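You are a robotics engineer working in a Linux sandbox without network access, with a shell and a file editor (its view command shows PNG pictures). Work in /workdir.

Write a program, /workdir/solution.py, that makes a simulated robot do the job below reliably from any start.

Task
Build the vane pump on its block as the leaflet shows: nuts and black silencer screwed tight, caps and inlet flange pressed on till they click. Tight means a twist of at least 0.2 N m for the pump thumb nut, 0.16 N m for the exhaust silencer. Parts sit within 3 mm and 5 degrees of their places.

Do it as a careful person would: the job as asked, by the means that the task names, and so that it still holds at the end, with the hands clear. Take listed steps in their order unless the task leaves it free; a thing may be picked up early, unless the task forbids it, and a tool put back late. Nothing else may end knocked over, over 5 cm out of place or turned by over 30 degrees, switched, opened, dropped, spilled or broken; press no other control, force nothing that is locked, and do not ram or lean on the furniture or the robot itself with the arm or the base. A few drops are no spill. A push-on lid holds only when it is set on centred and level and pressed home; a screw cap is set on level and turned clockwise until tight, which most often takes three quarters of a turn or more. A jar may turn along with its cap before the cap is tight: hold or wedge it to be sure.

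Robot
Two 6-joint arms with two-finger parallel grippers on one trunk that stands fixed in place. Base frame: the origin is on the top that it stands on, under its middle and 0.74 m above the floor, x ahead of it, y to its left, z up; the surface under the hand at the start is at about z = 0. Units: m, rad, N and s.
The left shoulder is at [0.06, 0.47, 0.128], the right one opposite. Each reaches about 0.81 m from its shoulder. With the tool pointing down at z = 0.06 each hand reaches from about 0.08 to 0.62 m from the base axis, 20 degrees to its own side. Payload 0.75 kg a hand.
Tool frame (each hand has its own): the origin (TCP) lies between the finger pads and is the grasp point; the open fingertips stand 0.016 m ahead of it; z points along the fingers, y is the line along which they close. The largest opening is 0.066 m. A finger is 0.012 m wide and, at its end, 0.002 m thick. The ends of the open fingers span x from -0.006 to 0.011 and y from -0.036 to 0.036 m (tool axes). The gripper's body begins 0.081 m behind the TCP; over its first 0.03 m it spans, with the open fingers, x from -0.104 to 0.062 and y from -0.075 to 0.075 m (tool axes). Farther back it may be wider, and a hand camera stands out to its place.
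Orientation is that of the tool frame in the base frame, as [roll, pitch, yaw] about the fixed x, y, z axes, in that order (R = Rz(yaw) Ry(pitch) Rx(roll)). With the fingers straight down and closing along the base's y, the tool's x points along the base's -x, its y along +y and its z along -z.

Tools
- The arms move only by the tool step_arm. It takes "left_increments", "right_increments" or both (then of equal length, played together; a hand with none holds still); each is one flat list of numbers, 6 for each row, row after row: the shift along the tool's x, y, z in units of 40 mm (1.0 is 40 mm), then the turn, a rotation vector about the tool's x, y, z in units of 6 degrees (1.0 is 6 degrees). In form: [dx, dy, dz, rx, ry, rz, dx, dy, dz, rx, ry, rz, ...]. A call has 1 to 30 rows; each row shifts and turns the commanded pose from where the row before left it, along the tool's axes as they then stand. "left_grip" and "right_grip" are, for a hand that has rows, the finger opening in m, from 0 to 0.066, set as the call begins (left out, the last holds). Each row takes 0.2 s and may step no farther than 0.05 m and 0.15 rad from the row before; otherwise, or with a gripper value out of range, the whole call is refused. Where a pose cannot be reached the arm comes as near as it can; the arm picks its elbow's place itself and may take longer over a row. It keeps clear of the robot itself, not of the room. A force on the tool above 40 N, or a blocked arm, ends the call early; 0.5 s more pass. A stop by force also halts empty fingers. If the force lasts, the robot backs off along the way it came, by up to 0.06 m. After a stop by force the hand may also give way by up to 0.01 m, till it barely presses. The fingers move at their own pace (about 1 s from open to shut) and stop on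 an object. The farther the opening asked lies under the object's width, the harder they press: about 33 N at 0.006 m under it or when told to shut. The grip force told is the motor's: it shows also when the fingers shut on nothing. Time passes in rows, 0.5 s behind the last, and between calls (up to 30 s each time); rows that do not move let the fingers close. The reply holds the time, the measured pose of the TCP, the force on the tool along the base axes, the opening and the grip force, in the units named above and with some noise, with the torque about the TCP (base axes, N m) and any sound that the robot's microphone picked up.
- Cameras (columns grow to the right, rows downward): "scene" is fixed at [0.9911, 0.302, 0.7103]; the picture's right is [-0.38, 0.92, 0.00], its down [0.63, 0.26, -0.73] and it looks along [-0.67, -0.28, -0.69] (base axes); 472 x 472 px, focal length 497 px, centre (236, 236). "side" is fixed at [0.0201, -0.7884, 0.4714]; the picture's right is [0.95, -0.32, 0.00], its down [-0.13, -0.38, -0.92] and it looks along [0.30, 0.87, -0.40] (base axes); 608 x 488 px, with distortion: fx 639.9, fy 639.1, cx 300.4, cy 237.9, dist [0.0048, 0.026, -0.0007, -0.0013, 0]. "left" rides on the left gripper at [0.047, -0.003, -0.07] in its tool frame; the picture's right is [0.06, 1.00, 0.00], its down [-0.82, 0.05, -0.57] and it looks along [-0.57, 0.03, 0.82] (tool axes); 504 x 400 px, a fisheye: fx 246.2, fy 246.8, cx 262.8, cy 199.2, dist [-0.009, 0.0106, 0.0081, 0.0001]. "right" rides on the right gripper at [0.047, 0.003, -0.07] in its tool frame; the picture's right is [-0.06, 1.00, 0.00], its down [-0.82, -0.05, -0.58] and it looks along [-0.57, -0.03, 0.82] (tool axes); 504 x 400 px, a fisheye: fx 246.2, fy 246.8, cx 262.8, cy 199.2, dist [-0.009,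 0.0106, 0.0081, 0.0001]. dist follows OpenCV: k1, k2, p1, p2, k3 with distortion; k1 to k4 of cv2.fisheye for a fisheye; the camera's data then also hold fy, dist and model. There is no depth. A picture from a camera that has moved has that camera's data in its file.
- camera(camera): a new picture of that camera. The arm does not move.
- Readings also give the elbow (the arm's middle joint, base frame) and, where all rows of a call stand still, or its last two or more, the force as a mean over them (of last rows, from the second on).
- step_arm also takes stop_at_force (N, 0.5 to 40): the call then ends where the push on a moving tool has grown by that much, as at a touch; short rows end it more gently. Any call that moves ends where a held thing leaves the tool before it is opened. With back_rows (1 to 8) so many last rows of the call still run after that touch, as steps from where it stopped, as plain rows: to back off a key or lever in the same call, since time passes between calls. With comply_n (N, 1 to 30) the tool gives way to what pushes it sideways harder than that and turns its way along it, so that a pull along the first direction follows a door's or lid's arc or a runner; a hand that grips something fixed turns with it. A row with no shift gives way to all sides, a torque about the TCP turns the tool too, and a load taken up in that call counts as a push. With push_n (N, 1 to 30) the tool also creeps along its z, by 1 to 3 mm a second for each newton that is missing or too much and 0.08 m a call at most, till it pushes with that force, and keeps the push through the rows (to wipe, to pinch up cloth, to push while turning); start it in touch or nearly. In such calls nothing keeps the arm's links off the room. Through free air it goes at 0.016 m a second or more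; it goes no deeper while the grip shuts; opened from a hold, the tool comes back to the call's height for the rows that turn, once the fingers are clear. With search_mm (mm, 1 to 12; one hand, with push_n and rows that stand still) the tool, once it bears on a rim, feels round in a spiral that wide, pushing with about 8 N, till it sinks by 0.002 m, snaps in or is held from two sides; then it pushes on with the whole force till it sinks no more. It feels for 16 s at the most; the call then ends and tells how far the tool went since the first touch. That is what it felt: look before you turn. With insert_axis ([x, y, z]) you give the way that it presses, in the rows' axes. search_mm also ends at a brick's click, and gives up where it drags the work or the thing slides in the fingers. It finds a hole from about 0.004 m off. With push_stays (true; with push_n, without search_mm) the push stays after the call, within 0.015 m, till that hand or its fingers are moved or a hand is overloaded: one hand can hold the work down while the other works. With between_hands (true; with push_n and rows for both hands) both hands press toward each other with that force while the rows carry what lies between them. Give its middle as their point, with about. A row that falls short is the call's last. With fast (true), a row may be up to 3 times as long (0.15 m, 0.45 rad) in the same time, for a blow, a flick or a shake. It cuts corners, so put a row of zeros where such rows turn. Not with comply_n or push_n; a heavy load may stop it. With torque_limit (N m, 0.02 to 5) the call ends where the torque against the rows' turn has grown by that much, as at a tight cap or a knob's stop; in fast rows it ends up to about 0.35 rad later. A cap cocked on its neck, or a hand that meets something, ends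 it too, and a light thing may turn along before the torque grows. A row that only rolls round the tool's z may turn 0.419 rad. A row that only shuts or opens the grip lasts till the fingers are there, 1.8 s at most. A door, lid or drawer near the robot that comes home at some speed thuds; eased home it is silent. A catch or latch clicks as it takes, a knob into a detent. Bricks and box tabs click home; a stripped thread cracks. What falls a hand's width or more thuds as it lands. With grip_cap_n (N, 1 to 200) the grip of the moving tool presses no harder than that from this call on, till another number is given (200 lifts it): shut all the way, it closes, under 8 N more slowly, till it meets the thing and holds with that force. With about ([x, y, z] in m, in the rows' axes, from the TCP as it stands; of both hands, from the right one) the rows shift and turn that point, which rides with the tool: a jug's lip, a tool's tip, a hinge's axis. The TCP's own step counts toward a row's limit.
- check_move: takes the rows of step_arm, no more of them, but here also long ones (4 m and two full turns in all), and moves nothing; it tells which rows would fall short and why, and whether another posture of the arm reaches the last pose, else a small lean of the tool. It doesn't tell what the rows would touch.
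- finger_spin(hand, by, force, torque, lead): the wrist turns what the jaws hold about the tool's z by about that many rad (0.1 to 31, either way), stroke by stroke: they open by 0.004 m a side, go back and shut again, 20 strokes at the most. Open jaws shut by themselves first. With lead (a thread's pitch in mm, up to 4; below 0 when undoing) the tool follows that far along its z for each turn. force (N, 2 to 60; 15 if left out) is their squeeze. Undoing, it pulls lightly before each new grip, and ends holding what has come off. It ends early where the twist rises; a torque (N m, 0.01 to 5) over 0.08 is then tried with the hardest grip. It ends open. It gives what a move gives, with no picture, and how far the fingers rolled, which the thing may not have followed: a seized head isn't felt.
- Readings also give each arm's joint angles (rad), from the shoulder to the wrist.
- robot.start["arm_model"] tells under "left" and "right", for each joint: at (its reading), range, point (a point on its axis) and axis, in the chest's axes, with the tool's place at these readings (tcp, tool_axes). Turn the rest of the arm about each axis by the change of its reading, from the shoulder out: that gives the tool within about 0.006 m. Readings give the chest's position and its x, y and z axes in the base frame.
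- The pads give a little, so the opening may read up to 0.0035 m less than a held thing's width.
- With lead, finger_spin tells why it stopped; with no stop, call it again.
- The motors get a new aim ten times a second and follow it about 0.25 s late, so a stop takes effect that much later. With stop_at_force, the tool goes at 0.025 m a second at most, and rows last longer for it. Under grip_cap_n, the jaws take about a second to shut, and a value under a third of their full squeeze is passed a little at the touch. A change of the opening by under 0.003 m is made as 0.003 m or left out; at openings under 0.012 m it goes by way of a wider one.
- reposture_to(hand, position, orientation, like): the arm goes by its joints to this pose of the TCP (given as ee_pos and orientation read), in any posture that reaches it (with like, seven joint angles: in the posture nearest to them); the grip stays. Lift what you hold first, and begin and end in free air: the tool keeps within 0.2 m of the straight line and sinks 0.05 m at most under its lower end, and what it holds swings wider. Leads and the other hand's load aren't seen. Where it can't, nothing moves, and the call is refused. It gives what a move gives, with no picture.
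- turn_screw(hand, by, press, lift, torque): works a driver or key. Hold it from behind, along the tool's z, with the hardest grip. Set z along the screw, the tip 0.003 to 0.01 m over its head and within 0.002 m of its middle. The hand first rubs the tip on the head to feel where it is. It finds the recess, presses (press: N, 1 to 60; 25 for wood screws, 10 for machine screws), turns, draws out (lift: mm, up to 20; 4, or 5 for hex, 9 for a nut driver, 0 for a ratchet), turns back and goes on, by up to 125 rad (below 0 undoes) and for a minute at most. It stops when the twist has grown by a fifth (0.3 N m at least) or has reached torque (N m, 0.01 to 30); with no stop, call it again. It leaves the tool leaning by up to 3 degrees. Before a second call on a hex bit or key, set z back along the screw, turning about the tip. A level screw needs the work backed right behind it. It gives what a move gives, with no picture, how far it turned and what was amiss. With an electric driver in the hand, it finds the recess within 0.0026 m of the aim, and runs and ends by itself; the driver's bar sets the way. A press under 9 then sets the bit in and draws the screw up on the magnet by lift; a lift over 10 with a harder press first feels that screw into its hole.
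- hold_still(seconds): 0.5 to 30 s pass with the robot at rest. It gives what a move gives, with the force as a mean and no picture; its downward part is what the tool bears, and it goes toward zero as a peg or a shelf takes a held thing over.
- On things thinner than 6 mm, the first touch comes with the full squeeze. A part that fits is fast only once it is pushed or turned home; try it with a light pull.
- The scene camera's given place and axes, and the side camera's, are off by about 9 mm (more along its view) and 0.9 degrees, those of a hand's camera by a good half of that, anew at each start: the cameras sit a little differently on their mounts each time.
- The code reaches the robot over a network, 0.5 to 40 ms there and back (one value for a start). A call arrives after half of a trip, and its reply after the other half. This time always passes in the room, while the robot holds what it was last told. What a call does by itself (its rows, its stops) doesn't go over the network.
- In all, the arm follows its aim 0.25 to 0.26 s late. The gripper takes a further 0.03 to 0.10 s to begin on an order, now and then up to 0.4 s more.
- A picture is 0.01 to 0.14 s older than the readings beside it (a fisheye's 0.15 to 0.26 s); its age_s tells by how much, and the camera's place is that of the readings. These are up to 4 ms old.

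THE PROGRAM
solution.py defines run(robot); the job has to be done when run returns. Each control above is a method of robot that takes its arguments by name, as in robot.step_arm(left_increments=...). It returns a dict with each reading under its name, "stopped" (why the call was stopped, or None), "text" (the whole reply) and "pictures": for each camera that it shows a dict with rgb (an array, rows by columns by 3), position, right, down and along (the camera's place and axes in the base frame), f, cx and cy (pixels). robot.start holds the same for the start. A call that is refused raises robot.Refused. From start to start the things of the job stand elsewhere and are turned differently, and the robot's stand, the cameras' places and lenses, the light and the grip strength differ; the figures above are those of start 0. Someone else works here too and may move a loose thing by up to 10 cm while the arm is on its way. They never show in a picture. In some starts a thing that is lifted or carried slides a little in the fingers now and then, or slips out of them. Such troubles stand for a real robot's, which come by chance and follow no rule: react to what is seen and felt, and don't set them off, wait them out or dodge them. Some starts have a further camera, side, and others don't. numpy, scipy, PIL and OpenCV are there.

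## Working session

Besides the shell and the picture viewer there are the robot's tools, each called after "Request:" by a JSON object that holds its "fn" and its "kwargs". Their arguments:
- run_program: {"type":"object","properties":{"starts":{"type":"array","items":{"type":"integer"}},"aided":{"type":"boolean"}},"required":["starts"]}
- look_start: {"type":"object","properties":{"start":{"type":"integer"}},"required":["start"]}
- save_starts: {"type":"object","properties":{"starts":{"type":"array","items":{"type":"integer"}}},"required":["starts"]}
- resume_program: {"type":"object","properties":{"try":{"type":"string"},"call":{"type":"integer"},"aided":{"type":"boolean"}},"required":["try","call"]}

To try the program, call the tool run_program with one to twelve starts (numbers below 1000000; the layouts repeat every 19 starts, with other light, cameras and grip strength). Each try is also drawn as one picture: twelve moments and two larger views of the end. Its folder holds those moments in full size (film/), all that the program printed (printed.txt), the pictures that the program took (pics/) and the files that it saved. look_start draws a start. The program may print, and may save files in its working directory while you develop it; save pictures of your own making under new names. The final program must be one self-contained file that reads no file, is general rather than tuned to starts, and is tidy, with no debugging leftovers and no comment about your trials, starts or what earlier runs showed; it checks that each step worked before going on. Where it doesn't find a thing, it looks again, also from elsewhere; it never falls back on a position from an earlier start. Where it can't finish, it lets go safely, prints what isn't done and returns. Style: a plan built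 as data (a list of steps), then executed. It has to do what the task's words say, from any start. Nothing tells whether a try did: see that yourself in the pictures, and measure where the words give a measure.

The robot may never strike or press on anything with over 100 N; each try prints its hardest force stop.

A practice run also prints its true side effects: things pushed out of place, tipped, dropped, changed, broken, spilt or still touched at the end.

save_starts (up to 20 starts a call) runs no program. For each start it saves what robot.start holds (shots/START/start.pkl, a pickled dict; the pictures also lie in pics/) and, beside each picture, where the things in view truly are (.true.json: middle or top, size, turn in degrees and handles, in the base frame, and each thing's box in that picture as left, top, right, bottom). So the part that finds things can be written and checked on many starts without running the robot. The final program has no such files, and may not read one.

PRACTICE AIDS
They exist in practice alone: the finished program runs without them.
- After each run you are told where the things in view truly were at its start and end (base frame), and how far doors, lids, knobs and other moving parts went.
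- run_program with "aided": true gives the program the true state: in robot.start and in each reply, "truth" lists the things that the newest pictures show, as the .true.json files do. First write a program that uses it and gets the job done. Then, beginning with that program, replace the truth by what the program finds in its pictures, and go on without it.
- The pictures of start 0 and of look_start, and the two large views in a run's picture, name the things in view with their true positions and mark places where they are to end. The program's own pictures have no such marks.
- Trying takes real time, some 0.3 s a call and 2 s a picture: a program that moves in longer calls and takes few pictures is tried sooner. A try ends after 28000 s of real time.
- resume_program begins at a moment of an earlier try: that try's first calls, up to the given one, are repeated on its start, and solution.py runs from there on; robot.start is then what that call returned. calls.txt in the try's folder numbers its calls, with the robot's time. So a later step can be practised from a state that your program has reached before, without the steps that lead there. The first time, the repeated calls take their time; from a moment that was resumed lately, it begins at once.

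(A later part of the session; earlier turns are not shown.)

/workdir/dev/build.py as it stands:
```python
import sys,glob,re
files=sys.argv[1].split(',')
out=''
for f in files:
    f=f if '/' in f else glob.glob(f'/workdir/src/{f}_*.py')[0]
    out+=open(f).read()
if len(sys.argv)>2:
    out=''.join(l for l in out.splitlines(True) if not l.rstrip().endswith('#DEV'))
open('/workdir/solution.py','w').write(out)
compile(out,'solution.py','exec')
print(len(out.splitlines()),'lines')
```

```bash
cd /workdir; cat src/d_arm.py
```

```text
# ---------------------------------------------------------------- the arms

SHOULDER = np.array([0.06, 0.47, 0.128])
UPPER_ARM, ELBOW_OFFSET, FOREARM, HAND = 0.3, 0.05955, 0.3, 0.1998
LOWEST = np.array([-2.2, -1.7, 0.45, -2.0, 0.25, -3.0])
HIGHEST = np.array([2.9, 1.15, 2.95, 2.0, 2.15, 3.0])
ROW = np.r_[[0.04] * 3, [6 * DEG] * 3]


class Trouble(Exception):
    """Something went wrong that a new attempt may mend."""


class Moved(Trouble):
    """A part isn't where it was when the grasp was planned."""


class Chain:
    """The six joints of one arm, as drawn."""

    def __init__(self, side):
        self.sign = -1 if side == "left" else 1
        self.shoulder = SHOULDER * [1, -self.sign, 1]

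    def links(self, q):
        """The tool's pose, and a point on each joint's axis with that axis."""
        s = self.sign
        waist = about_z(s * q[0])
        upper = waist @ about_y(q[1])
        fore = upper @ about_y(q[2])
        rolled = fore @ about_z(s * q[3])
        T = np.eye(4)
        T[:3, :3] = rolled @ about_y(q[4]) @ about_z(s * q[5])
        elbow = self.shoulder + upper @ [ELBOW_OFFSET, 0, UPPER_ARM]
        wrist = elbow + fore[:, 2] * FOREARM
        T[:3, 3] = wrist + T[:3, 2] * HAND
        points = np.array([self.shoulder, self.shoulder, elbow, wrist, wrist, wrist])
        return T, points, np.array([(0, 0, s), waist[:, 1], waist[:, 1], s * fore[:, 2], rolled[:, 1], s * T[:3, 2]])

    def tool(self, q):
        return self.links(q)[0]

    def screws(self, q):
        """The twist of each joint about the base's origin, as columns."""
        _, points, axes = self.links(q)
        return np.c_[np.cross(points, axes), axes].T

    def joints(self, T):
        """The joint angles for a pose of the tool (stretched out if it lies too far)."""
        wrist = T[:3, 3] - T[:3, 2] * HAND - self.shoulder
        azimuth, radius = np.arctan2(wrist[1], wrist[0]), np.hypot(wrist[0], wrist[1])
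        upper, slant = np.hypot(ELBOW_OFFSET, UPPER_ARM), np.arctan2(ELBOW_OFFSET, UPPER_ARM)
        bend = np.arccos(np.clip((wrist @ wrist - upper ** 2 - FOREARM ** 2) / (2 * upper * FOREARM), -1, 1))
        lean = np.arctan2(radius, wrist[2]) - np.arctan2(FOREARM * np.sin(bend), upper + FOREARM * np.cos(bend))
        M = (about_z(azimuth) @ about_y(lean + bend)).T @ T[:3, :3]
        return np.array([self.sign * azimuth, lean - slant, bend + slant, self.sign * np.arctan2(M[1, 2], M[0, 2]),
                         np.arccos(np.clip(M[2, 2], -1, 1)), self.sign * np.arctan2(M[2, 1], -M[2, 0])])

    @staticmethod
    def levers(q):
        """How far the wrist stands out from the shoulder and from the elbow."""
        fore = FOREARM * np.sin(q[1] + q[2])
        return np.array([UPPER_ARM * np.sin(q[1]) + ELBOW_OFFSET * np.cos(q[1]) + fore, fore])


class Arm:
    """One arm. Joint angles are those that the motors read; poses are true ones, by way of
    `errors`: six joint offsets, two link flexes, the base's twist and the fingers' twist."""
    ERROR_SPREAD = np.r_[[0.015] * 3, [0.05] * 3, [0.015] * 2, [0.002] * 3, [0.004] * 3, [0.0003] * 3, [0.003] * 3]
    PLAY = np.array([0.0007, 0.0008, 0.001, 0.0015, 0.0015, 0.002])
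    FLEX = np.array([0.0015, 0.002, 0.002, 0.007, 0.005, 0.012])

    def __init__(self, robot, side):
        self.robot, self.side, self.chain = robot, side, Chain(side)
        self.errors = np.zeros(20)
        self.mount = MOUNTS[side]
        self.held, self.stopped, self.sounds = None, None, ""
        self.read(robot.start)
        self.aim, self.drive, self.sag = self.q, np.zeros(6), np.zeros(6)

    def listen(self, reply):
        self.sounds += str(reply.get("heard", ""))
        return reply

    def read(self, reply):
        T = np.eye(4)
        T[:3, :3] = Rotation.from_euler("xyz", reply[self.side + "_orientation"]).as_matrix()
        T[:3, 3] = reply[self.side + "_ee_pos"]
        self.q = self.chain.joints(T)
        self.gap, self.squeeze = reply[self.side + "_finger_gap"], reply[self.side + "_finger_force"]
        self.torque = T[:3, 2] @ reply[self.side + "_torque"]
        self.posture = list(reply[self.side + "_joint angles"])
        self.force = np.array(reply[self.side + "_ft_force"]) #DEV
        return self.listen(reply)

    # Between readings and true poses

    def offsets(self, q):
        return self.errors[:6] + np.r_[0, self.errors[6:8] * self.chain.levers(q), 0, 0, 0]

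    def frames(self):
        return pose(self.errors[8:11], self.errors[11:14]), pose(self.errors[14:17], self.errors[17:20])

    def tool(self, q=None):
        q = self.q if q is None else q
        base, tips = self.frames()
        return base @ self.chain.tool(q + self.offsets(q)) @ tips

    def joints(self, T):
        base, tips = self.frames()
        true = self.chain.joints(inv(base) @ T @ inv(tips))
        return true - self.offsets(true - self.offsets(true))

    def reaches(self, T):
        q = self.joints(T)
        return (q > LOWEST).all() and (q < HIGHEST).all()

    def error_rates(self, q):
        """How each of the errors moves the hand, as twists about the base's origin."""
        screws = self.chain.screws(q + self.offsets(q))
        return np.c_[screws, screws[:, 1:3] * self.chain.levers(q), np.eye(6), adjoint(self.tool(q))]

    # Moving against the joints' friction

    def friction(self, q):
        return np.array([3.0, 6 + 32 * self.chain.levers(q)[0], 9.5, 3.5, 4.5, 3.5]) * 0.001

    def command(self, q, drive):
        """The aim that holds the joints at q, each one about to slip the way of its drive (-1 to 1)."""
        weight = np.array([0, 63 * self.chain.levers(q)[0] - 6, 7, -1, 0.5, 0]) * 0.001
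        return q - weight - self.sag + drive * self.friction(q)

    def rows(self, aims, stride, turn):
        rows, q, T = [], self.aim, self.chain.tool(self.aim)
        for aim in aims:
            step = twist(inv(T) @ self.chain.tool(aim))
            count = int(max(norm(step[:3]) / stride, norm(step[3:]) / turn, np.abs(aim - q).max() / turn)) + 1
            for share in np.arange(1, count + 1) / count:
                between = q + (aim - q) * share
                T, before = self.chain.tool(between), T
                rows.append((twist(inv(before) @ T) / ROW, between))
            q = aim
        return rows

    def send(self, aims, grip=None, stride=0.042, turn=0.13, **options):
        """Step through these aims. Tells whether the arm went all the way."""
        rows = self.rows(aims, stride, turn)
        if turn > 0.14:
            options["fast"] = True
        if grip is not None:
            options[self.side + "_grip"] = float(np.clip(grip, 0, FULL_GAP))
        for first in range(0, len(rows), 30):
            batch = rows[first:first + 30]
            options[self.side + "_increments"] = [float(x) for row, _ in batch for x in row]
            reply = self.read(self.robot.step_arm(**options))
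            self.stopped = reply["stopped"] or ("out of reach" if "out of reach" in reply["text"] else None)
            if self.stopped:
                trace('STOP',self.stopped[:90],self.force,self.q) #DEV
                self.restart()
                return False
            self.aim = batch[-1][1]
        return True

    def allows(self, path):
        """Whether the robot would follow these joint angles without meeting its own body."""
        end = self.tool(path[-1])
        leeway = [self.joints(shift(x, y, -0.01) @ end) for x in (-0.006, 0.006) for y in (-0.006, 0.006)]
        aims = [self.command(q, 0) for q in path[::-len(path) // 24][::-1] + leeway]
        poses = [self.chain.tool(q) for q in (self.aim, *aims)]
        rows = [twist(inv(a) @ b) / ROW for a, b in zip(poses, poses[1:])]
        return "body" not in self.robot.check_move(**{self.side + "_increments": np.ravel(rows).tolist()})["text"]

    def follow(self, path, relax=True, **options):
        """Move along these joint angles, taking up the friction before each joint turns back."""
        aims, q, drive = [], self.q, self.drive
        for goal in path:
            turned = np.clip(drive + (goal - q) / 0.002, -1, 1)
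            if np.abs(turned - drive).max() > 0.5:
                aims.append(self.command(q, turned))
            aims.append(self.command(goal, turned))
            went, q, drive = goal - q, goal, turned
        if relax:
            aims += [aims[-1]] * 3 + [self.command(q, 0)]
        start = self.q
        if not self.send(aims, **options):
            return False
        self.drive = np.zeros(6) if relax else drive
        self.sag += 0.3 * relax * np.clip(self.q - q, -0.01, 0.01) * (np.abs(q - start) > 0.01)
        return True

    def line(self, T, step=0.012):
        """Joint angles along the straight way from the tool's pose to T."""
        start = self.tool()
        way = twist(inv(start) @ T)
        count = int(max(norm(way[:3]) / step, norm(way[3:]) / 0.1)) + 1
        return [self.joints(start @ pose(way[:3] * share, way[3:] * share)) for share in np.arange(1, count + 1) / count]

    def grip(self, gap, **options):
        """Set the fingers' opening (0 to squeeze), and wait for them."""
        for _ in range(3):
            self.send([self.aim] * 2, grip=gap, **options)
            if abs(self.gap - gap) < 0.003 if gap else self.squeeze > 10:
                break

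    def relax(self):
        """Stop pushing on whatever the tool touches."""
        self.drive = np.zeros(6)
        self.send([self.command(self.q, 0)])

    def restart(self):
        """Give the arm a known aim that holds it where it is; after a stop the robot has set its own."""
        aim, self.aim, self.drive = self.command(self.q, 0), self.q, np.zeros(6)
        T = self.chain.tool(aim)
        with suppress(self.robot.Refused):
            self.read(self.robot.reposture_to(hand=self.side, position=T[:3, 3].tolist(), like=self.posture,
                                              orientation=Rotation.from_matrix(T[:3, :3]).as_euler("xyz").tolist()))
            self.aim = aim

    def part(self):
        """The pose of the part in the hand; `held` has it in the tool's frame."""
        return self.tool() @ self.held.T

    def grips(self):
        width = self.held.grip.width
        return max(width - 0.006, 0.0012) < self.gap < width + 0.003 and "left the tool" not in str(self.stopped)

    def check_grip(self):
        if self.held and not self.grips():
            raise Trouble(f"the {self.held.kind.name} isn't between the fingers")

    def clicked(self):
        """Whether a catch was heard to take, and not to come free since."""
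        return max(self.sounds.rfind("snap"), self.sounds.rfind("click")) > self.sounds.rfind("pop")

    def picture(self):
        return self.listen(self.robot.camera(camera=self.side))["pictures"][self.side]

    def view(self, picture, q=None):
        tool = self.tool(q)
        view = View(picture, tool @ self.mount)
        view.screens = bodies(fingers(round(self.gap / MM)), tool)
        return view

    def find_mount(self, pictures):
        """Where the camera sits on the hand, from the fingers' edges in pictures with this opening."""
        views, shape = [View(p, MOUNTS[self.side]) for p in pictures], finger_edges(self.gap)
        spread = [0.005] * 3 + [0.006] * 3
        starts = [np.eye(4)] + [pose(sign * 0.006 * axis) for axis in np.eye(3) for sign in (1, -1)]
        fit = max((fit_shape(views, shape, np.eye(4), spread, (20, 12, 6, 3, 2), start) for start in starts),
                  key=lambda fit: fit.support)
        self.mount = inv(fit.T) @ MOUNTS[self.side]
        return fit.score


class Calibration:
    """The block's place and the arms' errors, solved from pictures of the block."""

    def __init__(self, arms, block):
        self.arms, self.block = arms, block
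        self.covariance = None

    def solve(self, sightings, rounds=4):
        prior = np.r_[Arm.ERROR_SPREAD, Arm.ERROR_SPREAD, 0.1, 0.1, 0.5] ** -2.0
        floor = np.diag(np.r_[[0.2 * MM] * 3, [0.08 * DEG] * 3] ** 2)
        for _ in range(rounds):
            information = np.diag(prior)
            pull = -prior * np.r_[self.arms[0].errors, self.arms[1].errors, 0, 0, 0]
            to_block = adjoint(inv(self.block))
            for arm, q, view, fit in sightings:
                miss = twist(inv(self.block) @ arm.tool(q) @ arm.mount @ inv(view.T) @ fit.T)
                own = to_block @ arm.error_rates(q)
                weight = np.linalg.inv(2 * fit.covariance + floor + (own[:, :6] * Arm.PLAY ** 2) @ own[:, :6].T)
                weight /= 1 + miss @ weight @ miss / 12
                rates = np.zeros((6, 43))
                rates[:, 20 * self.arms.index(arm):][:, :20] = own
                rates[[0, 1, 5], [40, 41, 42]] = -1
                information += rates.T @ weight @ rates
                pull -= rates.T @ weight @ miss
            self.covariance = np.linalg.inv(information)
            step = self.covariance @ pull
            for index, arm in enumerate(self.arms):
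                arm.errors = arm.errors + step[20 * index:][:20]
            self.block = self.block @ shift(*step[40:42]) @ turn_z(step[42])

    def doubt(self, arm, q):
        """The covariance of the block's pose as this arm's camera should see it from these joint angles."""
        own = adjoint(inv(self.block)) @ arm.error_rates(q)
        rates = np.zeros((6, 43))
        rates[:, 20 * self.arms.index(arm):][:, :20] = own
        rates[[0, 1, 5], [40, 41, 42]] = -1
        return (2 * rates @ self.covariance @ rates.T + (own[:, :6] * Arm.FLEX ** 2) @ own[:, :6].T
                + np.diag(np.r_[[0.5 * MM] * 3, [0.1 * DEG] * 3] ** 2))
```

```bash
cd /workdir; for s in 042_start252 042_start250 040_start242; do echo == $s; grep -n "turned\|STEP\|stroke\|height" runs/$s/trace.txt | tail -60 | cut -c1-170; done
```

```text
== 042_start252
431:[633] turned 0.316 [2.7 8.9 0.7] 0.0248 [-1.29 -0.2  -0.9 ]
434:[638] turned 0.225 [3.6 9.9 5.7] 0.0244 [-0.46 -0.04  0.08]
437:[644] turned 0.118 [-3.  -4.5  0.2] 0.0248 [0.75 0.44 1.46]
440:[649] turned 0.229 [-4.5 -5.9  0.3] 0.0251 [0.49 0.68 1.07]
442:[652] height 0.77 0.98 [-0.33 -0.1   0.62 -0.03 -0.   -0.  ] 153
445:[656] turned 0.275 [10.6 22.8  7.2] 0.0248 [-2.04 -0.65  0.47]
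484:[723] height 0.76 1.0 [ 0.12  0.05  5.5   0.01 -0.01  0.  ] 178
487:[727] turned 0.023 [ 4.5 -7.2  3.3] 0.0244 [ 0.99  0.35 -1.55]
490:[733] turned 0.016 [  7.6 -10.9  11.2] 0.0244 [1.18 0.96 0.03]
493:[739] turned 0.036 [  5.8 -10.9   0.5] 0.0244 [ 0.88 -0.47 -3.75]
496:[745] turned 0.054 [  6.2 -11.6   5.4] 0.0244 [ 1.38  0.54 -2.56]
498:[748] height 0.85 0.98 [ 0.03  0.57  5.62 -0.    0.01  0.  ] 180
501:[752] turned 0.013 [  9.8 -19.4   6.9] 0.0244 [-0.46 -0.46  1.28]
504:[759] turned 0.031 [  8.9 -16.3   3.5] 0.0244 [-0.47 -0.48 -2.04]
507:[765] turned 0.052 [  8.9 -16.6   6.2] 0.0244 [-0.37  0.34  0.45]
510:[771] turned 0.076 [  6.4 -13.    5.4] 0.0244 [-0.37  0.14  0.65]
512:[774] height 0.87 0.98 [0.14 0.53 4.68 0.   0.01 0.  ] 182
515:[778] turned 0.039 [  9.9 -18.    5.6] 0.0244 [-0.   -0.09  2.21]
518:[784] turned 0.057 [  7.2 -14.7  -0.8] 0.0244 [-0.4  -1.09  1.53]
521:[791] turned 0.054 [  7.7 -13.6   0.3] 0.0244 [-0.01  0.2  -0.61]
524:[798] turned 0.039 [ 10.4 -17.6   2.3] 0.0244 [-0.21 -0.5   0.  ]
526:[801] height 0.87 0.98 [ 0.13  0.59  3.71 -0.01  0.02  0.  ] 184
529:[806] turned 0.096 [ 10.1 -17.4   0.5] 0.0244 [-0.17 -0.1  -0.71]
532:[811] turned 0.028 [ 10.6 -19.8   2.1] 0.0244 [-0.17 -0.01 -2.21]
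535:[816] turned 0.038 [ 10.3 -19.3   2.1] 0.0244 [-0.37 -0.79  0.19]
538:[821] turned 0.046 [  6.8 -10.5  -5.8] 0.0244 [-0.07  0.01 -0.72]
540:[824] height 0.83 0.98 [ 0.12  0.54  2.65 -0.01  0.01 -0.  ] 186
543:[827] turned 0.047 [ 11.4 -19.1   2.7] 0.0244 [-0.31 -0.23  1.77]
546:[832] turned 0.025 [ 10.7 -18.1   1.7] 0.0244 [-0.41 -0.24 -0.02]
549:[837] turned 0.04 [ 11.4 -19.5   2. ] 0.0244 [-0.21 -0.25 -1.33]
552:[842] turned 0.044 [ 10.4 -20.3   1.2] 0.0244 [-0.31 -0.55 -0.92]
554:[845] height 0.87 0.98 [ 0.12  0.63  1.73 -0.01  0.01  0.  ] 188
557:[848] turned 0.052 [ 11.4 -21.5   4.2] 0.0244 [-0.64 -0.96  0.6 ]
560:[853] turned 0.198 [ 10.3 -17.2   6.1] 0.0244 [-0.36 -0.48 -0.1 ]
563:[858] turned 0.127 [ 4.7 -9.   3.8] 0.0248 [-0.18 -0.93  1.21]
566:[863] turned 0.229 [ 5.2 -7.2  3.6] 0.0251 [ 0.19 -0.65  0.01]
568:[866] height 0.88 0.99 [-0.22  0.58  0.92 -0.    0.    0.  ] 190
571:[870] turned 0.369 [ 10.5 -19.7   1.7] 0.0248 [-0.43 -0.08 -0.06]
574:[875] turned 0.192 [ 10.1 -19.3   5.9] 0.0248 [-0.55 -0.59  0.06]
577:[880] turned 0.108 [  6.6 -13.2   4.7] 0.0251 [-0.28 -1.04  0.77]
580:[885] turned 0.244 [  5.6 -10.2   6.5] 0.0251 [-0.01 -1.35  1.67]
582:[888] height 0.9 0.99 [-0.1   0.51  0.92 -0.01  0.    0.  ] 192
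585:[891] turned 0.385 [ 11.9 -19.5   2.9] 0.0248 [-0.19  0.62  1.09]
625:[958] height 0.74 0.98 [-0.07 -0.11  4.4  -0.04  0.04 -0.  ] 217
628:[962] turned 0.045 [  8.  -25.7   2.5] 0.0304 [-0.49 -0.41  2.86]
631:[967] turned 0.01 [  6.8 -24.9   2.2] 0.0304 [-1.41 -0.02  1.04]
634:[972] turned 0.08 [  7.5 -24.4   2.3] 0.0304 [-1.71  0.28  1.04]
637:[977] turned 0.02 [  6.6 -27.   -0.7] 0.0307 [-1.01 -0.24 -0.96]
639:[980] height 0.81 0.99 [ 0.04 -0.08  4.46  0.02 -0.02  0.  ] 219
642:[983] turned 0.076 [  4.6 -16.   -2.3] 0.0304 [-0.18  0.21 -0.25]
645:[988] turned 0.084 [  5.9 -20.5   0.1] 0.0307 [0.22 0.12 1.26]
648:[993] turned 0.046 [ 2.4 -5.1 -5.3] 0.0307 [0.12 0.01 0.16]
651:[998] turned 0.072 [  6.9 -21.8   2.2] 0.0307 [-0.09 -0.08  0.45]
653:[1001] height 0.85 1.0 [ 0.04 -0.1   2.78  0.    0.05  0.  ] 221
656:[1004] turned 0.066 [  6.3 -19.   -2.3] 0.0307 [-0.11  0.38 -0.37]
659:[1009] turned 0.106 [ 2.1 -4.6 -4.5] 0.0307 [0.31 0.1  1.74]
662:[1014] turned 0.12 [  5.7 -21.4   1.9] 0.0307 [-1.11  0.88  0.23]
665:[1019] turned 0.469 [  3.1 -10.2  -4.2] 0.0307 [ 1.31 -0.51  0.75]
667:[1022] height 0.76 0.98 [-0.31 -0.22 -0.43 -0.05  0.2  -0.  ] 223
670:[1025] turned 0.431 [  6.3 -26.5   0.9] 0.0307 [ 0.31 -0.88  0.18]
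== 042_start250
451:[683] turned 0.056 [  9.9 -20.3   2.1] 0.0245 [0.42 1.15 0.03]
453:[686] height 0.84 0.98 [ 0.16  0.29  1.39 -0.03  0.02 -0.  ] 173
456:[689] turned 0.041 [ 11.2 -22.2   3.4] 0.0245 [-0.   -0.1   0.84]
459:[694] turned 0.271 [ 10.1 -21.6   0.3] 0.0245 [ 0.01  0.49 -1.89]
462:[699] turned 0.243 [ 10.7 -21.8   2.4] 0.0253 [-0.01 -0.47 -0.59]
465:[704] turned 0.366 [ 10.5 -22.2   2.8] 0.0249 [ 0.07 -0.69 -0.67]
505:[773] height 0.86 0.98 [-0.3  -0.13  6.46  0.01 -0.02  0.  ] 198
508:[777] turned 0.049 [  9.1 -15.5   2.7] 0.0245 [-0.59 -0.48  0.56]
511:[782] turned 0.012 [ 10.  -16.8   0.6] 0.0245 [-0.69 -1.07 -0.22]
514:[787] turned 0.045 [  6.3 -12.7   0.7] 0.0245 [-0.99 -1.57  0.08]
517:[792] turned 0.03 [  8.2 -14.9   1.8] 0.0245 [-0.98 -1.37  1.41]
519:[795] height 0.87 1.0 [ 0.02  0.39  5.63 -0.    0.02 -0.  ] 200
522:[798] turned 0.031 [  9.1 -13.    0.7] 0.0245 [ 0.18  0.48 -1.75]
525:[803] turned 0.041 [  8.6 -12.3   2.9] 0.0245 [ 0.08  0.98 -0.95]
528:[808] turned 0.088 [ 6.1 -8.2 -2.9] 0.0245 [ 0.49  0.78 -0.84]
531:[813] turned 0.021 [ 10.1 -13.2  -0.1] 0.0245 [-0.01 -0.52 -0.52]
533:[816] height 0.87 1.0 [ 0.13  0.49  4.77 -0.02  0.04 -0.  ] 202
536:[819] turned 0.038 [ 10.3 -15.4   3.3] 0.0245 [-0.58 -1.02  0.54]
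539:[824] turned 0.007 [  9.9 -17.1   2.6] 0.0245 [-0.58 -0.92  0.44]
542:[829] turned 0.031 [ 11.7 -16.6  -0.8] 0.0245 [-0.38 -0.12 -1.48]
545:[834] turned 0.025 [ 10.3 -17.1   2.3] 0.0245 [-0.37 -0.42 -0.46]
547:[837] height 0.82 1.0 [ 0.16  0.43  3.7   0.    0.03 -0.  ] 204
550:[840] turned 0.034 [ 5.  -7.  -1.4] 0.0245 [0.15 1.09 0.62]
553:[845] turned 0.06 [ 10.  -16.4   1.5] 0.0245 [-0.33 -0.8   0.66]
556:[850] turned 0.026 [ 10.9 -15.1   0.8] 0.0245 [-0.25  0.2  -0.57]
559:[855] turned 0.025 [ 10.2 -14.8   2. ] 0.0245 [ 0.26  0.8  -0.58]
561:[858] height 0.87 1.0 [ 0.06  0.48  2.65 -0.    0.02 -0.  ] 206
564:[861] turned 0.034 [  8.9 -16.1   2.2] 0.0245 [-0.31 -0.27 -0.13]
567:[866] turned 0.005 [  7.3 -12.    0. ] 0.0245 [-0.4  -0.67  1.3 ]
570:[873] turned 0.054 [  8.5 -16.    2.8] 0.0245 [-0.1   0.33  0.28]
573:[878] turned 0.051 [  9.8 -13.4   2.2] 0.0245 [-0.11  0.63  0.06]
575:[881] height 0.87 1.0 [ 0.11  0.44  1.64 -0.02  0.02 -0.  ] 208
578:[885] turned 0.029 [ 10.6 -16.3   1.1] 0.0245 [-0.21 -0.77 -0.01]
581:[890] turned 0.166 [  9.9 -14.4   2.8] 0.0245 [ 0.05  0.2  -0.75]
584:[895] turned 0.101 [ 6.5 -8.1  0. ] 0.0247 [ 0.04 -1.17 -1.54]
587:[900] turned 0.205 [  6.3 -11.1   3.7] 0.0253 [ 0.11  0.19 -3.16]
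589:[903] height 0.81 0.98 [-0.15  0.36  0.98  0.01  0.01  0.  ] 210
592:[906] turned 0.303 [  9.5 -14.9  -0.2] 0.0251 [-0.02  0.7  -2.38]
595:[911] turned 0.252 [  8.  -15.4  -1.5] 0.0247 [-0.25 -0.41 -2.9 ]
598:[916] turned 0.115 [  7.9 -10.8   1.1] 0.0249 [-0.06 -0.   -2.88]
601:[921] turned 0.262 [ 4.8 -5.8  0.6] 0.0253 [-0.07  0.16 -3.27]
603:[924] height 0.88 0.98 [-0.16  0.44  0.97 -0.01  0.01  0.  ] 212
606:[927] turned 0.297 [  9.5 -14.5  -1.4] 0.0251 [-0.06  0.03 -2.44]
667:[1036] height 0.78 0.98 [-0.39  0.16  4.96 -0.   -0.01  0.  ] 249
670:[1040] turned 0.044 [  6.9 -21.2  -1.1] 0.0304 [-0.43 -0.51  0.07]
673:[1045] turned 0.017 [  6.2 -20.    0.7] 0.0304 [ 0.79 -1.02  0.89]
676:[1050] turned 0.089 [  5.9 -20.7  -2.9] 0.0304 [-0.41 -0.52 -1.41]
679:[1055] turned 0.035 [  3.2 -11.5  -2.6] 0.0304 [ 0.08 -0.91  0.57]
681:[1058] height 0.86 0.97 [-0.05 -0.3   3.33  0.02  0.06  0.  ] 251
684:[1062] turned 0.018 [  5.8 -20.6   0.7] 0.0304 [-0.09 -0.49  0.3 ]
687:[1067] turned 0.041 [  5.6 -18.4  -0.3] 0.0304 [-1.    0.21 -0.21]
690:[1072] turned 0.028 [  5.2 -18.1  -1.8] 0.0304 [-0.58 -0.18 -2.41]
693:[1077] turned 0.086 [  6.1 -20.2   0.2] 0.0306 [-0.99  0.11 -0.2 ]
695:[1080] height 0.81 0.99 [-0.09 -0.01  1.75 -0.01  0.08  0.  ] 253
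698:[1083] turned 0.057 [  6.2 -17.9   0.2] 0.0306 [-0.86  0.61 -1.64]
701:[1088] turned 0.097 [  4.8 -15.8   1.5] 0.0306 [-0.46  0.21 -0.74]
704:[1093] turned 0.038 [  4.7 -15.7  -1.2] 0.0308 [-1.42  0.46 -3.26]
707:[1098] turned 0.364 [  6.  -17.2  -1.8] 0.0306 [-0.32  0.2  -2.45]
709:[1101] height 0.85 0.98 [-0.18  0.01  1.16 -0.01 -0.01  0.  ] 255
712:[1104] turned 0.413 [  5.2 -14.9  -2.3] 0.0308 [-0.65  0.34 -0.92]
== 040_start242
395:[610] turned 0.06 [ 3.4 11.1  9.2] 0.0243 [-0.18 -0.04  0.18]
398:[615] turned 0.04 [ 3.2 10.7  8.2] 0.0243 [-1.28 -0.54  1.28]
401:[620] turned 0.07 [3.  7.9 5.1] 0.0243 [-1.88 -0.94  0.08]
404:[625] turned 0.03 [ 2.3 10.6  7.1] 0.0243 [-1.18 -0.64  1.09]
406:[628] height 0.85 0.98 [-0.23 -0.25  2.08  0.   -0.01  0.  ] 151
409:[631] turned 0.02 [ 3.9 10.9  9.2] 0.0243 [-0.72 -0.37  1.02]
412:[636] turned 0.07 [1.6 5.5 3.5] 0.0243 [-0.32 -0.37  1.23]
415:[641] turned 0.03 [ 6.1 12.   8.1] 0.0243 [-0.23 -0.17  0.32]
418:[646] turned 0.049 [1.4 4.7 3. ] 0.0243 [-0.43 -0.16  2.53]
420:[649] height 0.79 0.98 [-0.27 -0.27  1.25 -0.   -0.02  0.  ] 153
423:[653] turned 0.038 [0.6 3.1 0.9] 0.0243 [ 0.45 -0.12 -1.8 ]
426:[659] turned 0.309 [-0.2 -0.8  2. ] 0.0243 [1.28 0.9  1.21]
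429:[664] turned 0.369 [ -5.  -12.9  -0.1] 0.0246 [-0.03 -0.25  0.42]
466:[714] height 0.76 0.98 [-0.23  0.21  6.26 -0.01 -0.01  0.  ] 170
469:[718] turned 0.011 [  6.2 -14.1   6.3] 0.0248 [0.35 0.61 0.8 ]
472:[723] turned 0.027 [  6.8 -14.7   9.5] 0.0251 [0.35 1.01 2.2 ]
475:[728] turned 0.016 [  7.8 -13.1   9. ] 0.0248 [0.63 1.6  2.99]
478:[733] turned 0.086 [  6.6 -13.    7.9] 0.0248 [0.44 0.9  0.5 ]
480:[736] height 0.88 0.98 [ 0.29  0.39  5.79 -0.01  0.03  0.  ] 172
483:[739] turned 0.033 [  5.4 -12.8   8.3] 0.0248 [ 0.11 -0.15  3.18]
486:[745] turned 0.032 [ 5.1 -7.9  2.9] 0.0248 [0.2  0.04 1.69]
489:[751] turned 0.068 [ 4.1 -8.  -1.8] 0.0246 [ 0.   -0.35  0.49]
492:[756] turned 0.062 [  6.2 -11.    8.2] 0.0243 [0.87 1.85 2.06]
494:[759] height 0.88 0.98 [ 0.18  0.48  4.63 -0.01  0.03  0.  ] 174
497:[762] turned 0.026 [  8.1 -17.5   4.6] 0.0243 [-0.03 -0.58  0.17]
500:[767] turned 0.007 [  9.  -18.7   2.9] 0.0243 [ 0.06  0.42 -0.54]
503:[772] turned 0.052 [  4.7 -11.9   1.2] 0.0243 [-0.04 -0.2   0.2 ]
506:[779] turned 0.06 [  7.5 -16.3   3.7] 0.0243 [-0.24 -0.59 -0.42]
508:[782] height 0.94 0.98 [ 0.19  0.47  3.7  -0.01  0.01 -0.  ] 176
511:[785] turned 0.026 [  5.9 -15.2   7.5] 0.0243 [0.03 0.13 1.8 ]
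514:[790] turned 0.026 [  3.4 -10.9   0.5] 0.0243 [-0.26 -0.88 -0.17]
517:[796] turned 0.035 [  6.1 -14.9   8.2] 0.0243 [-0.18  0.34  1.89]
520:[801] turned 0.056 [  6.8 -17.6   3.4] 0.0243 [ 0.03 -0.57 -1.49]
522:[804] height 0.91 0.98 [ 0.14  0.5   2.67 -0.    0.03 -0.  ] 178
525:[807] turned 0.026 [  6.6 -13.7   6.4] 0.0243 [0.14 0.41 1.7 ]
528:[812] turned 0.047 [  8.4 -18.7   2.8] 0.0243 [ 0.24  0.4  -3.  ]
531:[817] turned 0.044 [  5.8 -10.7   8.7] 0.0243 [-0.05 -0.5   2.22]
534:[822] turned 0.027 [  4.9 -11.7   0.6] 0.0243 [ 0.23  0.67 -2.85]
536:[825] height 0.89 0.98 [ 0.22  0.68  1.78  0.02 -0.   -0.  ] 180
539:[830] turned 0.063 [  6.9 -17.    5.7] 0.0243 [-0.31 -0.67  1.17]
542:[835] turned 0.242 [  7.9 -15.2   6.1] 0.0243 [-0.18  0.41 -2.24]
545:[840] turned 0.383 [ 1.7 -2.1 -0.5] 0.0246 [ 0.11 -1.66  0.26]
548:[845] turned 0.35 [ 1.6 -3.5 -1.4] 0.024 [ 0.97 -7.07 -0.24]
584:[913] height 0.75 0.99 [ 0.05  0.02  5.02 -0.06  0.03  0.  ] 201
587:[917] turned 0.018 [ 1.8 -8.   0.6] 0.0308 [ 0.02 -0.01 -0.44]
590:[923] turned 0.049 [  3.3 -20.    4.6] 0.0308 [-0.99  1.    1.87]
593:[929] turned 0.083 [  2.5 -13.5  -0.1] 0.0305 [-0.08  0.29  0.77]
596:[934] turned 0.077 [  3.2 -22.9   3.3] 0.0305 [-0.58  0.59  0.57]
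598:[937] height 0.85 0.99 [ 0.07 -0.33  4.06  0.06  0.09  0.  ] 203
601:[940] turned 0.022 [  1.6 -12.9  -0.1] 0.0305 [ 0.08 -0.2  -0.55]
604:[945] turned 0.091 [  2.1 -20.5   2.7] 0.0305 [-1.53  0.7  -0.85]
607:[950] turned 0.071 [  1.4 -11.3  -2.4] 0.0305 [-1.23  0.29 -1.02]
610:[955] turned 0.057 [  3.  -26.8   1.4] 0.0305 [-0.42 -0.09 -1.86]
612:[958] height 0.79 0.99 [ 0.05 -0.33  2.53  0.1   0.15  0.  ] 205
615:[961] turned 0.074 [ 0.5 -9.4 -4.6] 0.0305 [-0.57  0.27 -0.28]
618:[966] turned 0.062 [  3.8 -17.4  -3.3] 0.0305 [-1.18  0.77 -2.48]
621:[971] turned 0.049 [  2.  -21.2   3. ] 0.0305 [-0.87  0.67 -0.07]
624:[976] turned 0.288 [  2.9 -27.3   0.1] 0.0305 [ 0.65 -0.32  0.01]
626:[979] height 0.85 0.99 [ 0.09 -0.14  1.58  0.03  0.1   0.  ] 207
629:[982] turned 0.259 [  4.1 -29.2   0.5] 0.0305 [ 1.08 -0.44 -0.65]
```

```bash
cd /workdir; cat dev/z3.py; cat dev/dbg.py; cat dev/mk.sh; ls runs/042_start250/ck; grep -n "=====" runs/042_start250/trace.txt; grep -n "=====" runs/040_start242/trace.txt | tail -7; ls runs/040_start242/ck
```

```text
def run(robot):
    robot=ROBOT[0]=Counting(robot)
    F=self=restore(robot,'036_start237',343)
    step=PLAN[7]
    leg,place=F.fetch(step); arm=leg.arm
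    ry=lambda:[t[1] for t in true_yaws() if t[0]=='short r']
    block=F.insert(arm,step,place)
    for push in [0,2,-2,1.2,-1.2,2,2,-2,-2,0.6,-0.6,1.5,-1.5,1,-1,0]:
        F.move(arm,block@shift(0,push*MM,-0.002)@place@inv(arm.held.T))
        block=F.sight(arm); a=(inv(block)@arm.part())[1,3]*1000-6; was=ry()
        n=robot.n
        F.straighten(arm,block,place); n=robot.n-n
        b=(inv(block)@arm.part())[1,3]*1000-6
        block=F.sight(arm)
        print(push,round(a,2),was,'->',n,round(b,2),round((inv(block)@arm.part())[1,3]*1000-6,2),ry())
    F.release(leg,step); F.accept(step); print(true_yaws())
    F.carry_out(PLAN[8]); print(true_yaws())
    F.finish()


import pickle,time,os
np.set_printoptions(precision=2,suppress=True,linewidth=170)
SC=np.array([1000,1000,1000,57.3,57.3,57.3])
COUNT=[0]
def overlay(view,items,scale=2):
    im=cv2.resize(view.rgb[:,:,::-1],None,fx=scale,fy=scale,interpolation=cv2.INTER_CUBIC)
    for k,(shape,T) in enumerate(items):
        pts,tg,piece,w,seen=visible_edges(shape,apply(inv(T),view.T[:3,3]))
        P=apply(T,pts[seen]); P=P[view.sees(P)]
        for u in (view.project(P)+0.5)*scale-0.5: cv2.circle(im,(int(u[0]*16),int(u[1]*16)),8,[(0,0,255),(0,255,0),(255,0,255),(255,255,0)][k%4],-1,cv2.LINE_AA,4)
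    return im
def note(tag,view,items=()):
    COUNT[0]+=1; os.makedirs('o',exist_ok=True)
    cv2.imwrite(f'o/{COUNT[0]:03d}_{tag.replace(" ","_")}.jpg',overlay(view,items),[1,88])
    pickle.dump((view.rgb,view.T,view.screens,[T for _,T in items]),open(f'o/{COUNT[0]:03d}.pkl','wb'))
    return COUNT[0]
class Counting:
    def __init__(s,robot): s.r=robot; s.n=0; s.t=0; s.truth=None; s.start=robot.start; s.Refused=robot.Refused
    def __getattr__(s,name):
        if name.startswith('__'): raise AttributeError(name)
        f=getattr(s.r,name)
        def call(*a,**k):
            s.n+=1; r=f(*a,**k); s.t=r.get('time_s',s.t); s.truth=r.get('truth') or s.truth
            extra={key:v for key,v in r.items() if not key.startswith(('left_','right_','chest')) and 'joints allow' not in key and key not in ('taken','text','truth','pictures','time_s','stopped','every row is in reach','arm_model','stops so far')}
            if extra or r.get('stopped'): trace('REPLY',name,r.get('stopped'),str(extra)[:600])
            with open('replies.txt','a') as o: print(s.n,name,{a:b for a,b in k.items() if 'incr' not in a},' | '.join(l for l in r['text'].split('\n') if not l.startswith(('left_','right_','chest','time_s')) and 'joints allow' not in l)[:900],file=o)
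            return r
        return call
def upgrade(F):
    F.__class__=Builder
    old,F.bench.built=F.bench.built,[]
    for p in old: F.bench.build_in(p)
    return F
class Keep(pickle.Pickler):
    def persistent_id(s,o):
        if isinstance(o,Counting): return ('robot',)
        if isinstance(o,type) and globals().get(o.__name__) is o: return ('global',o.__name__)
        if isinstance(o,Kind):
            for k,v in globals().items():
                if v is o: return ('global',k)
def checkpoint(state,robot):
    os.makedirs('ck',exist_ok=True); Keep(open(f'ck/{robot.n}.pkl','wb')).dump(state); trace('CHECKPOINT')
def restore(robot,run,n):
    import glob
    class Load(pickle.Unpickler):
        def persistent_load(s,p): return robot if p[0]=='robot' else globals()[p[1]]
    robot.n=n
    return Load(open(glob.glob(f'/workdir/runs/{run}*/ck/{n}.pkl')[0],'rb')).load()
ROBOT=[None]
def trace(*a):
    with open('trace.txt','a') as f: print(f'[{ROBOT[0].n if ROBOT[0] else 0}]',*[str(x).replace('np.float64','').replace('array','') for x in a],file=f)
WIGGLE=[]
def true_yaws():
    return [(t['name'][:7],t.get('yaw'),t.get('tilt')) for t in (ROBOT[0].truth or []) if ('rotor' in t['name'] or 'vane' in t['name'] or 'block' in t['name']) and t.get('centre',[0,0,1])[2]>0.03 ]
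#!/bin/bash
cd /workdir; python3 dev/build.py a,b,c,d,e,f,g,h,i,j,k,dev/dbg.py$1
109.pkl
1109.pkl
1152.pkl
1194.pkl
169.pkl
208.pkl
257.pkl
295.pkl
334.pkl
369.pkl
403.pkl
436.pkl
528.pkl
68.pkl
709.pkl
932.pkl
5:[68] ===== 0 stack the tall rotor 182.2
39:[109] ===== 1 stack the tall stator 273.6
78:[169] ===== 2 stack the brown vane 407.2
110:[208] ===== 3 stack the brown vane 467.3
153:[257] ===== 4 stack the dividing plate 555.8
183:[295] ===== 5 stack the short rotor 613.0
211:[334] ===== 6 stack the short stator 681.1
238:[369] ===== 7 stack the black vane 738.3
268:[403] ===== 8 stack the black vane 794.1
296:[436] ===== 9 stack the end plate 848.4
352:[528] ===== 10 screw the pump thumb nut 1064.7
469:[709] ===== 11 screw the pump thumb nut 1379.5
610:[932] ===== 12 screw the exhaust silencer 1786.5
716:[1109] ===== 13 press the shaft cap 2149.7
744:[1152] ===== 14 press the ballast cap 2226.4
770:[1194] ===== 15 press the inlet flange 2301.1
292:[448] ===== 9 stack the end plate 880.6
318:[482] ===== 10 screw the pump thumb nut 944.0
433:[669] ===== 11 screw the pump thumb nut 1313.4
552:[850] ===== 12 screw the exhaust silencer 1639.6
633:[987] ===== 13 press the shaft cap 1909.8
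659:[1026] ===== 14 press the ballast cap 1979.4
696:[1078] ===== 15 press the inlet flange 2068.9
1026.pkl
1078.pkl
114.pkl
159.pkl
194.pkl
232.pkl
272.pkl
310.pkl
348.pkl
413.pkl
448.pkl
482.pkl
669.pkl
73.pkl
850.pkl
987.pkl
```

```bash
cd /workdir; cat src/h_work.py
```

```text
# ---------------------------------------------------------------- moving and looking

PARKED = (0.3, 0.45, 0.3, 0, 0)
SURVEY = [(0.3, 0.42, 0.28, 0, 0), (0.36, 0.42, 0.28, 10, 30), (0.3, 0.17, 0.28, 0, 28), (0.28, 0.17, 0.27, 0, 0),
          (0.28, 0.14, 0.27, -45, 0), (0.24, 0.17, 0.28, -90, 25), (0.24, 0.22, 0.27, -90, 0),
          (0.25, 0.24, 0.28, -170, 10), (0.27, 0.33, 0.27, 160, 0), (0.3, 0.42, 0.28, -90, 0)]
CLOSE_UPS = [(45, 10), (0, 0), (0, 30), (-45, 10), (-90, 20), (-135, 10)]
ALL_SIDES = [(0, 10), (-60, 15), (60, 15), (-120, 10), (120, 10), (180, 0), (0, 35), (-30, 35), (30, 35)]
ASLANT, PLUMB = (-0.3, 0, 0.954), (0, 0, 1)


def own_side(arm, x, y, z, yaw, pitch):
    """A pose given for the left hand, for either hand."""
    side = -arm.chain.sign
    return shift(x, side * y, z) @ lean(side * yaw, pitch)


def looking_at(arm, point, R, distance, along=ASLANT):
    """The pose of the tool, turned like R, whose camera has the point this far off along this line."""
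    return shift(*(point - R[:3, :3] @ (arm.mount[:3, 3] + distance * np.array(along)))) @ R


def between(a, b):
    count = int(np.abs(b - a).max() / 0.06) + 1
    return [a + (b - a) * share for share in np.arange(1, count + 1) / count]


class Explorer:
    """Moves the arms clear of things, and learns from their cameras where everything is."""

    def __init__(self, robot):
        self.robot = robot
        self.arms = [Arm(robot, "left"), Arm(robot, "right")]
        self.bench = self.router = self.calibration = None

    def go(self, arm, path, **options):
        """Follow these joint angles. The joints' friction alone can stop a move, so one stop is forgiven."""
        if not arm.follow(path, **options):
            arm.check_grip()
            nearest = int(np.argmin(norm(np.array(path) - arm.q)))
            if not arm.follow(path[nearest:], **{**options, "stride": 0.02}):
                raise Trouble(f"the {arm.side} arm was stopped: {arm.stopped}")

    def move(self, arm, T, step=0.012, **options):
        self.go(arm, arm.line(T, step), **options)

    def clear(self, arm, path):
        """The least gap to other things along these joint angles."""
        least = Solid.FAR
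        for q in path if self.bench else ():
            tool = arm.tool(q)
            least = min(least, self.router.room(tool, arm.gap))
            if arm.held:
                least = min(least, self.bench.room(arm.held.kind.solid, tool @ arm.held.T))
        return least

    def way(self, arm, T):
        """Joint angles that lead up from here, over and down to T."""
        ways = []
        for height, by_home in ((CRUISE, 0), (0.24, 0), (0.3, 0), (CRUISE, 1), (0.3, 1)):
            ends = (arm.tool(), T)
            start, end = (in_reach(arm, at_height(E, height)) if E[2, 3] < height else E for E in ends)
            stops = [arm.joints(E) for E in (start, *[own_side(arm, *PARKED)] * by_home, end)]
            over = [q for a, b in zip(stops, stops[1:]) for q in between(a, b)]
            ways.append((self.clear(arm, over), column(arm, ends[0], start) + over + column(arm, T, end)[-2::-1]))
            if ways[-1][0] > 0.015:
                break
        return max(ways, key=lambda way: way[0])[1] + [arm.joints(T)]

    def rise(self, arm):
        """Lift the hand straight up into free air."""
        path = column(arm, arm.tool(), at_height(arm.tool(), CRUISE - 0.01))
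        if path:
            self.go(arm, path)

    def park(self, arm):
        T = own_side(arm, *PARKED)
        if norm(arm.tool()[:3, 3] - T[:3, 3]) > 0.04:
            self.go(arm, self.way(arm, T))

    def make_way(self, arm):
        self.park(self.arms[1 - self.arms.index(arm)])

    def travel(self, arm, T, grip=None):
        """Bring the tool to T, with the other arm out of the way."""
        self.make_way(arm)
        if grip and self.bench and self.router.room(arm.tool(), grip) < 0.008:
            self.rise(arm)
        self.go(arm, self.way(arm, T), grip=grip)

    def shoot(self, arm, T):
        self.travel(arm, T, FULL_GAP)
        return arm, arm.q, arm.picture()

    def tour(self, higher=0):
        return [self.shoot(arm, raised(own_side(arm, *place), higher)) for arm in self.arms for place in SURVEY]

    def close_ups(self):
        middle = apply(self.bench.block.T, (0, 0, 0.03))
        poses = [(arm, looking_at(arm, middle, lean(-arm.chain.sign * yaw, pitch), 0.24))
                 for arm in self.arms[::-1] for yaw, pitch in CLOSE_UPS]
        return [self.shoot(arm, T) for arm, T in poses
                if strain(arm, T) < 1 and self.router.room(T, FULL_GAP) > 0.019]

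    def find_block(self, shots):
        """A first calibration, from the pictures in which the block is plain to see. Tells whether it is."""
        sightings = []
        for arm, q, picture in shots:
            view = arm.view(picture, q)
            for _, T in Chart(view, (0.3, 0), 0.9, 0.004).matches(BLOCK.shape[:5], np.eye(4), 2 * np.pi, 2):
                fit = best_fit(view, BLOCK.shape, T, table_spread(T, 0.008, 0.012, 0.05, 0.05), 3)
                if fit.score > 0.45 and fit.share > 0.4:
                    sightings.append((arm, q, view, fit))
        best = max((fit for *_, fit in sightings), key=lambda fit: fit.support, default=None)
        sightings = [(*where, fit) for *where, fit in sightings
                     if (np.abs(twist(inv(best.T) @ fit.T)) < [0.06] * 3 + [0.25] * 3).all()]
        if len({arm for arm, *_ in sightings}) < 2:
            return False
        self.calibration = Calibration(self.arms, shift(*best.T[:2, 3]) @ turn_z(yaw_of(best.T)))
        self.calibration.solve(sightings, 8)
        return True

    def calibrate(self, shots):
        sightings = []
        for arm, q, picture in shots:
            view = arm.view(picture, q)
            fit = best_fit(view, BLOCK.shape, self.calibration.block, self.calibration.doubt(arm, q), 3, (8, 4, 2, 2))
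            if fit.score > 0.45 and fit.share > 0.25:
                sightings.append((arm, q, view, fit))
        self.calibration.solve(sightings)
        self.bench = Bench(self.calibration.block)
        self.router = Router(self.bench, self.arms)
        views = [arm.view(picture, q) for arm, q, picture in shots]
        self.bench.find_leaflet(views)
        trace('calibrated',len(sightings),twist(self.calibration.block)*SC,[a.errors[:6]*57.3 for a in self.arms]) #DEV
        return views

    def survey(self):
        """Look over the whole table: calibrate the arms on the block, and find the parts."""
        for arm in self.arms:
            arm.restart()
        for higher in (0, -0.04, 0.04):
            shots = self.tour(higher)
            for arm in self.arms:
                arm.find_mount([picture for owner, _, picture in shots if owner is arm][::4])
            if self.find_block(shots):
                break
        else:
            raise Trouble("the block wasn't found")
        self.calibrate(shots)
        views = self.calibrate(shots + self.close_ups())
        for kind in SCATTERED:
            fit = self.bench.search(views, kind)
            if fit.score:
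                self.bench.loose.append(Thing(kind, fit.T))
                self.bench.loose[-1].score=fit.score #DEV
        trace('found',[(p.kind.name,round(getattr(p,'score',0),2)) for p in self.bench.loose[4:]]) #DEV

    def look(self, arm):
        return arm.view(arm.picture())

    def refit(self, view, part, along):
        """Fit a part anew near where it was. Tells whether it is there. The plates and the lying
        silencer look much the same end for end, so from near by they are tried both ways round."""
        kind, seen = part.kind, self.bench.screened(view, part.kind, part.T, part)
        upright = abs(part.T[2, 2]) > 0.9
        turn = 12 * along if kind.period or not upright else 0.001
        ways = [part.T] + [swung(part.T, part.middle(), np.pi)] * (kind.period > np.pi or kind is SILENCER and not upright)
        fits = [best_fit(seen, kind.shape, T, table_spread(T, along, 0.002, 0.008, turn), 5) for T in ways]
        fit = fits[-1] if fits[-1].support > 1.15 * fits[0].support + 2 else fits[0]
        trace('refit',part.kind.name,round(fit.score,2),round(fit.share,2),twist(inv(part.T)@fit.T)*SC,note('refit',seen,[(part.kind.shape,fit.T)])) #DEV
        if fit.score < (0.33 if tint_fits(seen, kind, fit.T) else 0.55) or abs(fit.T[2, 3] - part.T[2, 3]) > 0.005:
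            return False
        part.T = fit.T
        return True

    def viewpoints(self, arm, point, distance, turns, along=ASLANT):
        """Poses, turned by these yaws and pitches, from which the hand's camera can look at a point."""
        for yaw, pitch in turns:
            T = looking_at(arm, point, lean(-arm.chain.sign * yaw, pitch), distance, along)
            if strain(arm, T) < 1.5 and self.router.room(T, FULL_GAP) > 0.015:
                yield T

    def views_of(self, point, *distances):
        """Views of a point from all round, by the nearer arm first."""
        for distance, arm in product(distances, sorted(self.arms, key=lambda arm: norm(arm.chain.shoulder - point))):
            for T in self.viewpoints(arm, point, distance, ALL_SIDES):
                self.travel(arm, T, FULL_GAP)
                yield self.look(arm)

    def confirm(self, part):
        """Look closely at what seems to be a part, and take it as a loose one if it is."""
        self.bench.loose.append(part)
        views = list(islice(self.views_of(part.middle(), 0.17, 0.22, 0.28), 3))
        fit = self.bench.identify(views, part) if views else Fit(part.T)
        trace('confirm',part.kind.name,len(views),round(fit.score,2),round(fit.support),Thing(part.kind,fit.T).middle()*1000,fit.T[2,:3],[note('confirm',self.bench.screened(v,part.kind,fit.T,part),[(part.kind.shape,fit.T)]) for v in views]) #DEV
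        self.bench.loose.remove(part)
        if (fit.score < 0.5 or self.bench.taken(apply(fit.T, [part.kind.solid.middle]))
                or np.mean([tint_fits(view, part.kind, fit.T) for view in views]) < 0.5):
            self.bench.ruled_out.append(part)
            return False
        part.T = fit.T
        self.bench.loose.append(part)
        return True

    def seek(self, kind, near=None):
        """Find a part of this kind: round about where it was, then anywhere."""
        def batches():
            nearby = self.views_of(near * [1, 1, 0], 0.28) if near is not None else iter(())
            yield from iter(lambda: list(islice(nearby, 2)), [])
            yield [arm.view(picture, q) for arm, q, picture in self.tour() + self.close_ups()]

        views, self.bench.ruled_out = [], []
        for batch in batches():
            views = batch + views
            for _ in range(2):
                fit = self.bench.search(views, kind, fallen=True)
                trace('seek',kind.name,len(views),round(fit.score,2),fit.score and Thing(kind,fit.T).middle()*1000,[note('seek',v,[(kind.shape,fit.T)] if fit.score else []) for v in batch[:2]]) #DEV
                if not fit.score:
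                    break
                if self.confirm(Thing(kind, fit.T)):
                    return self.bench.loose[-1]
        raise Trouble(f"no {kind.name} was found")
```

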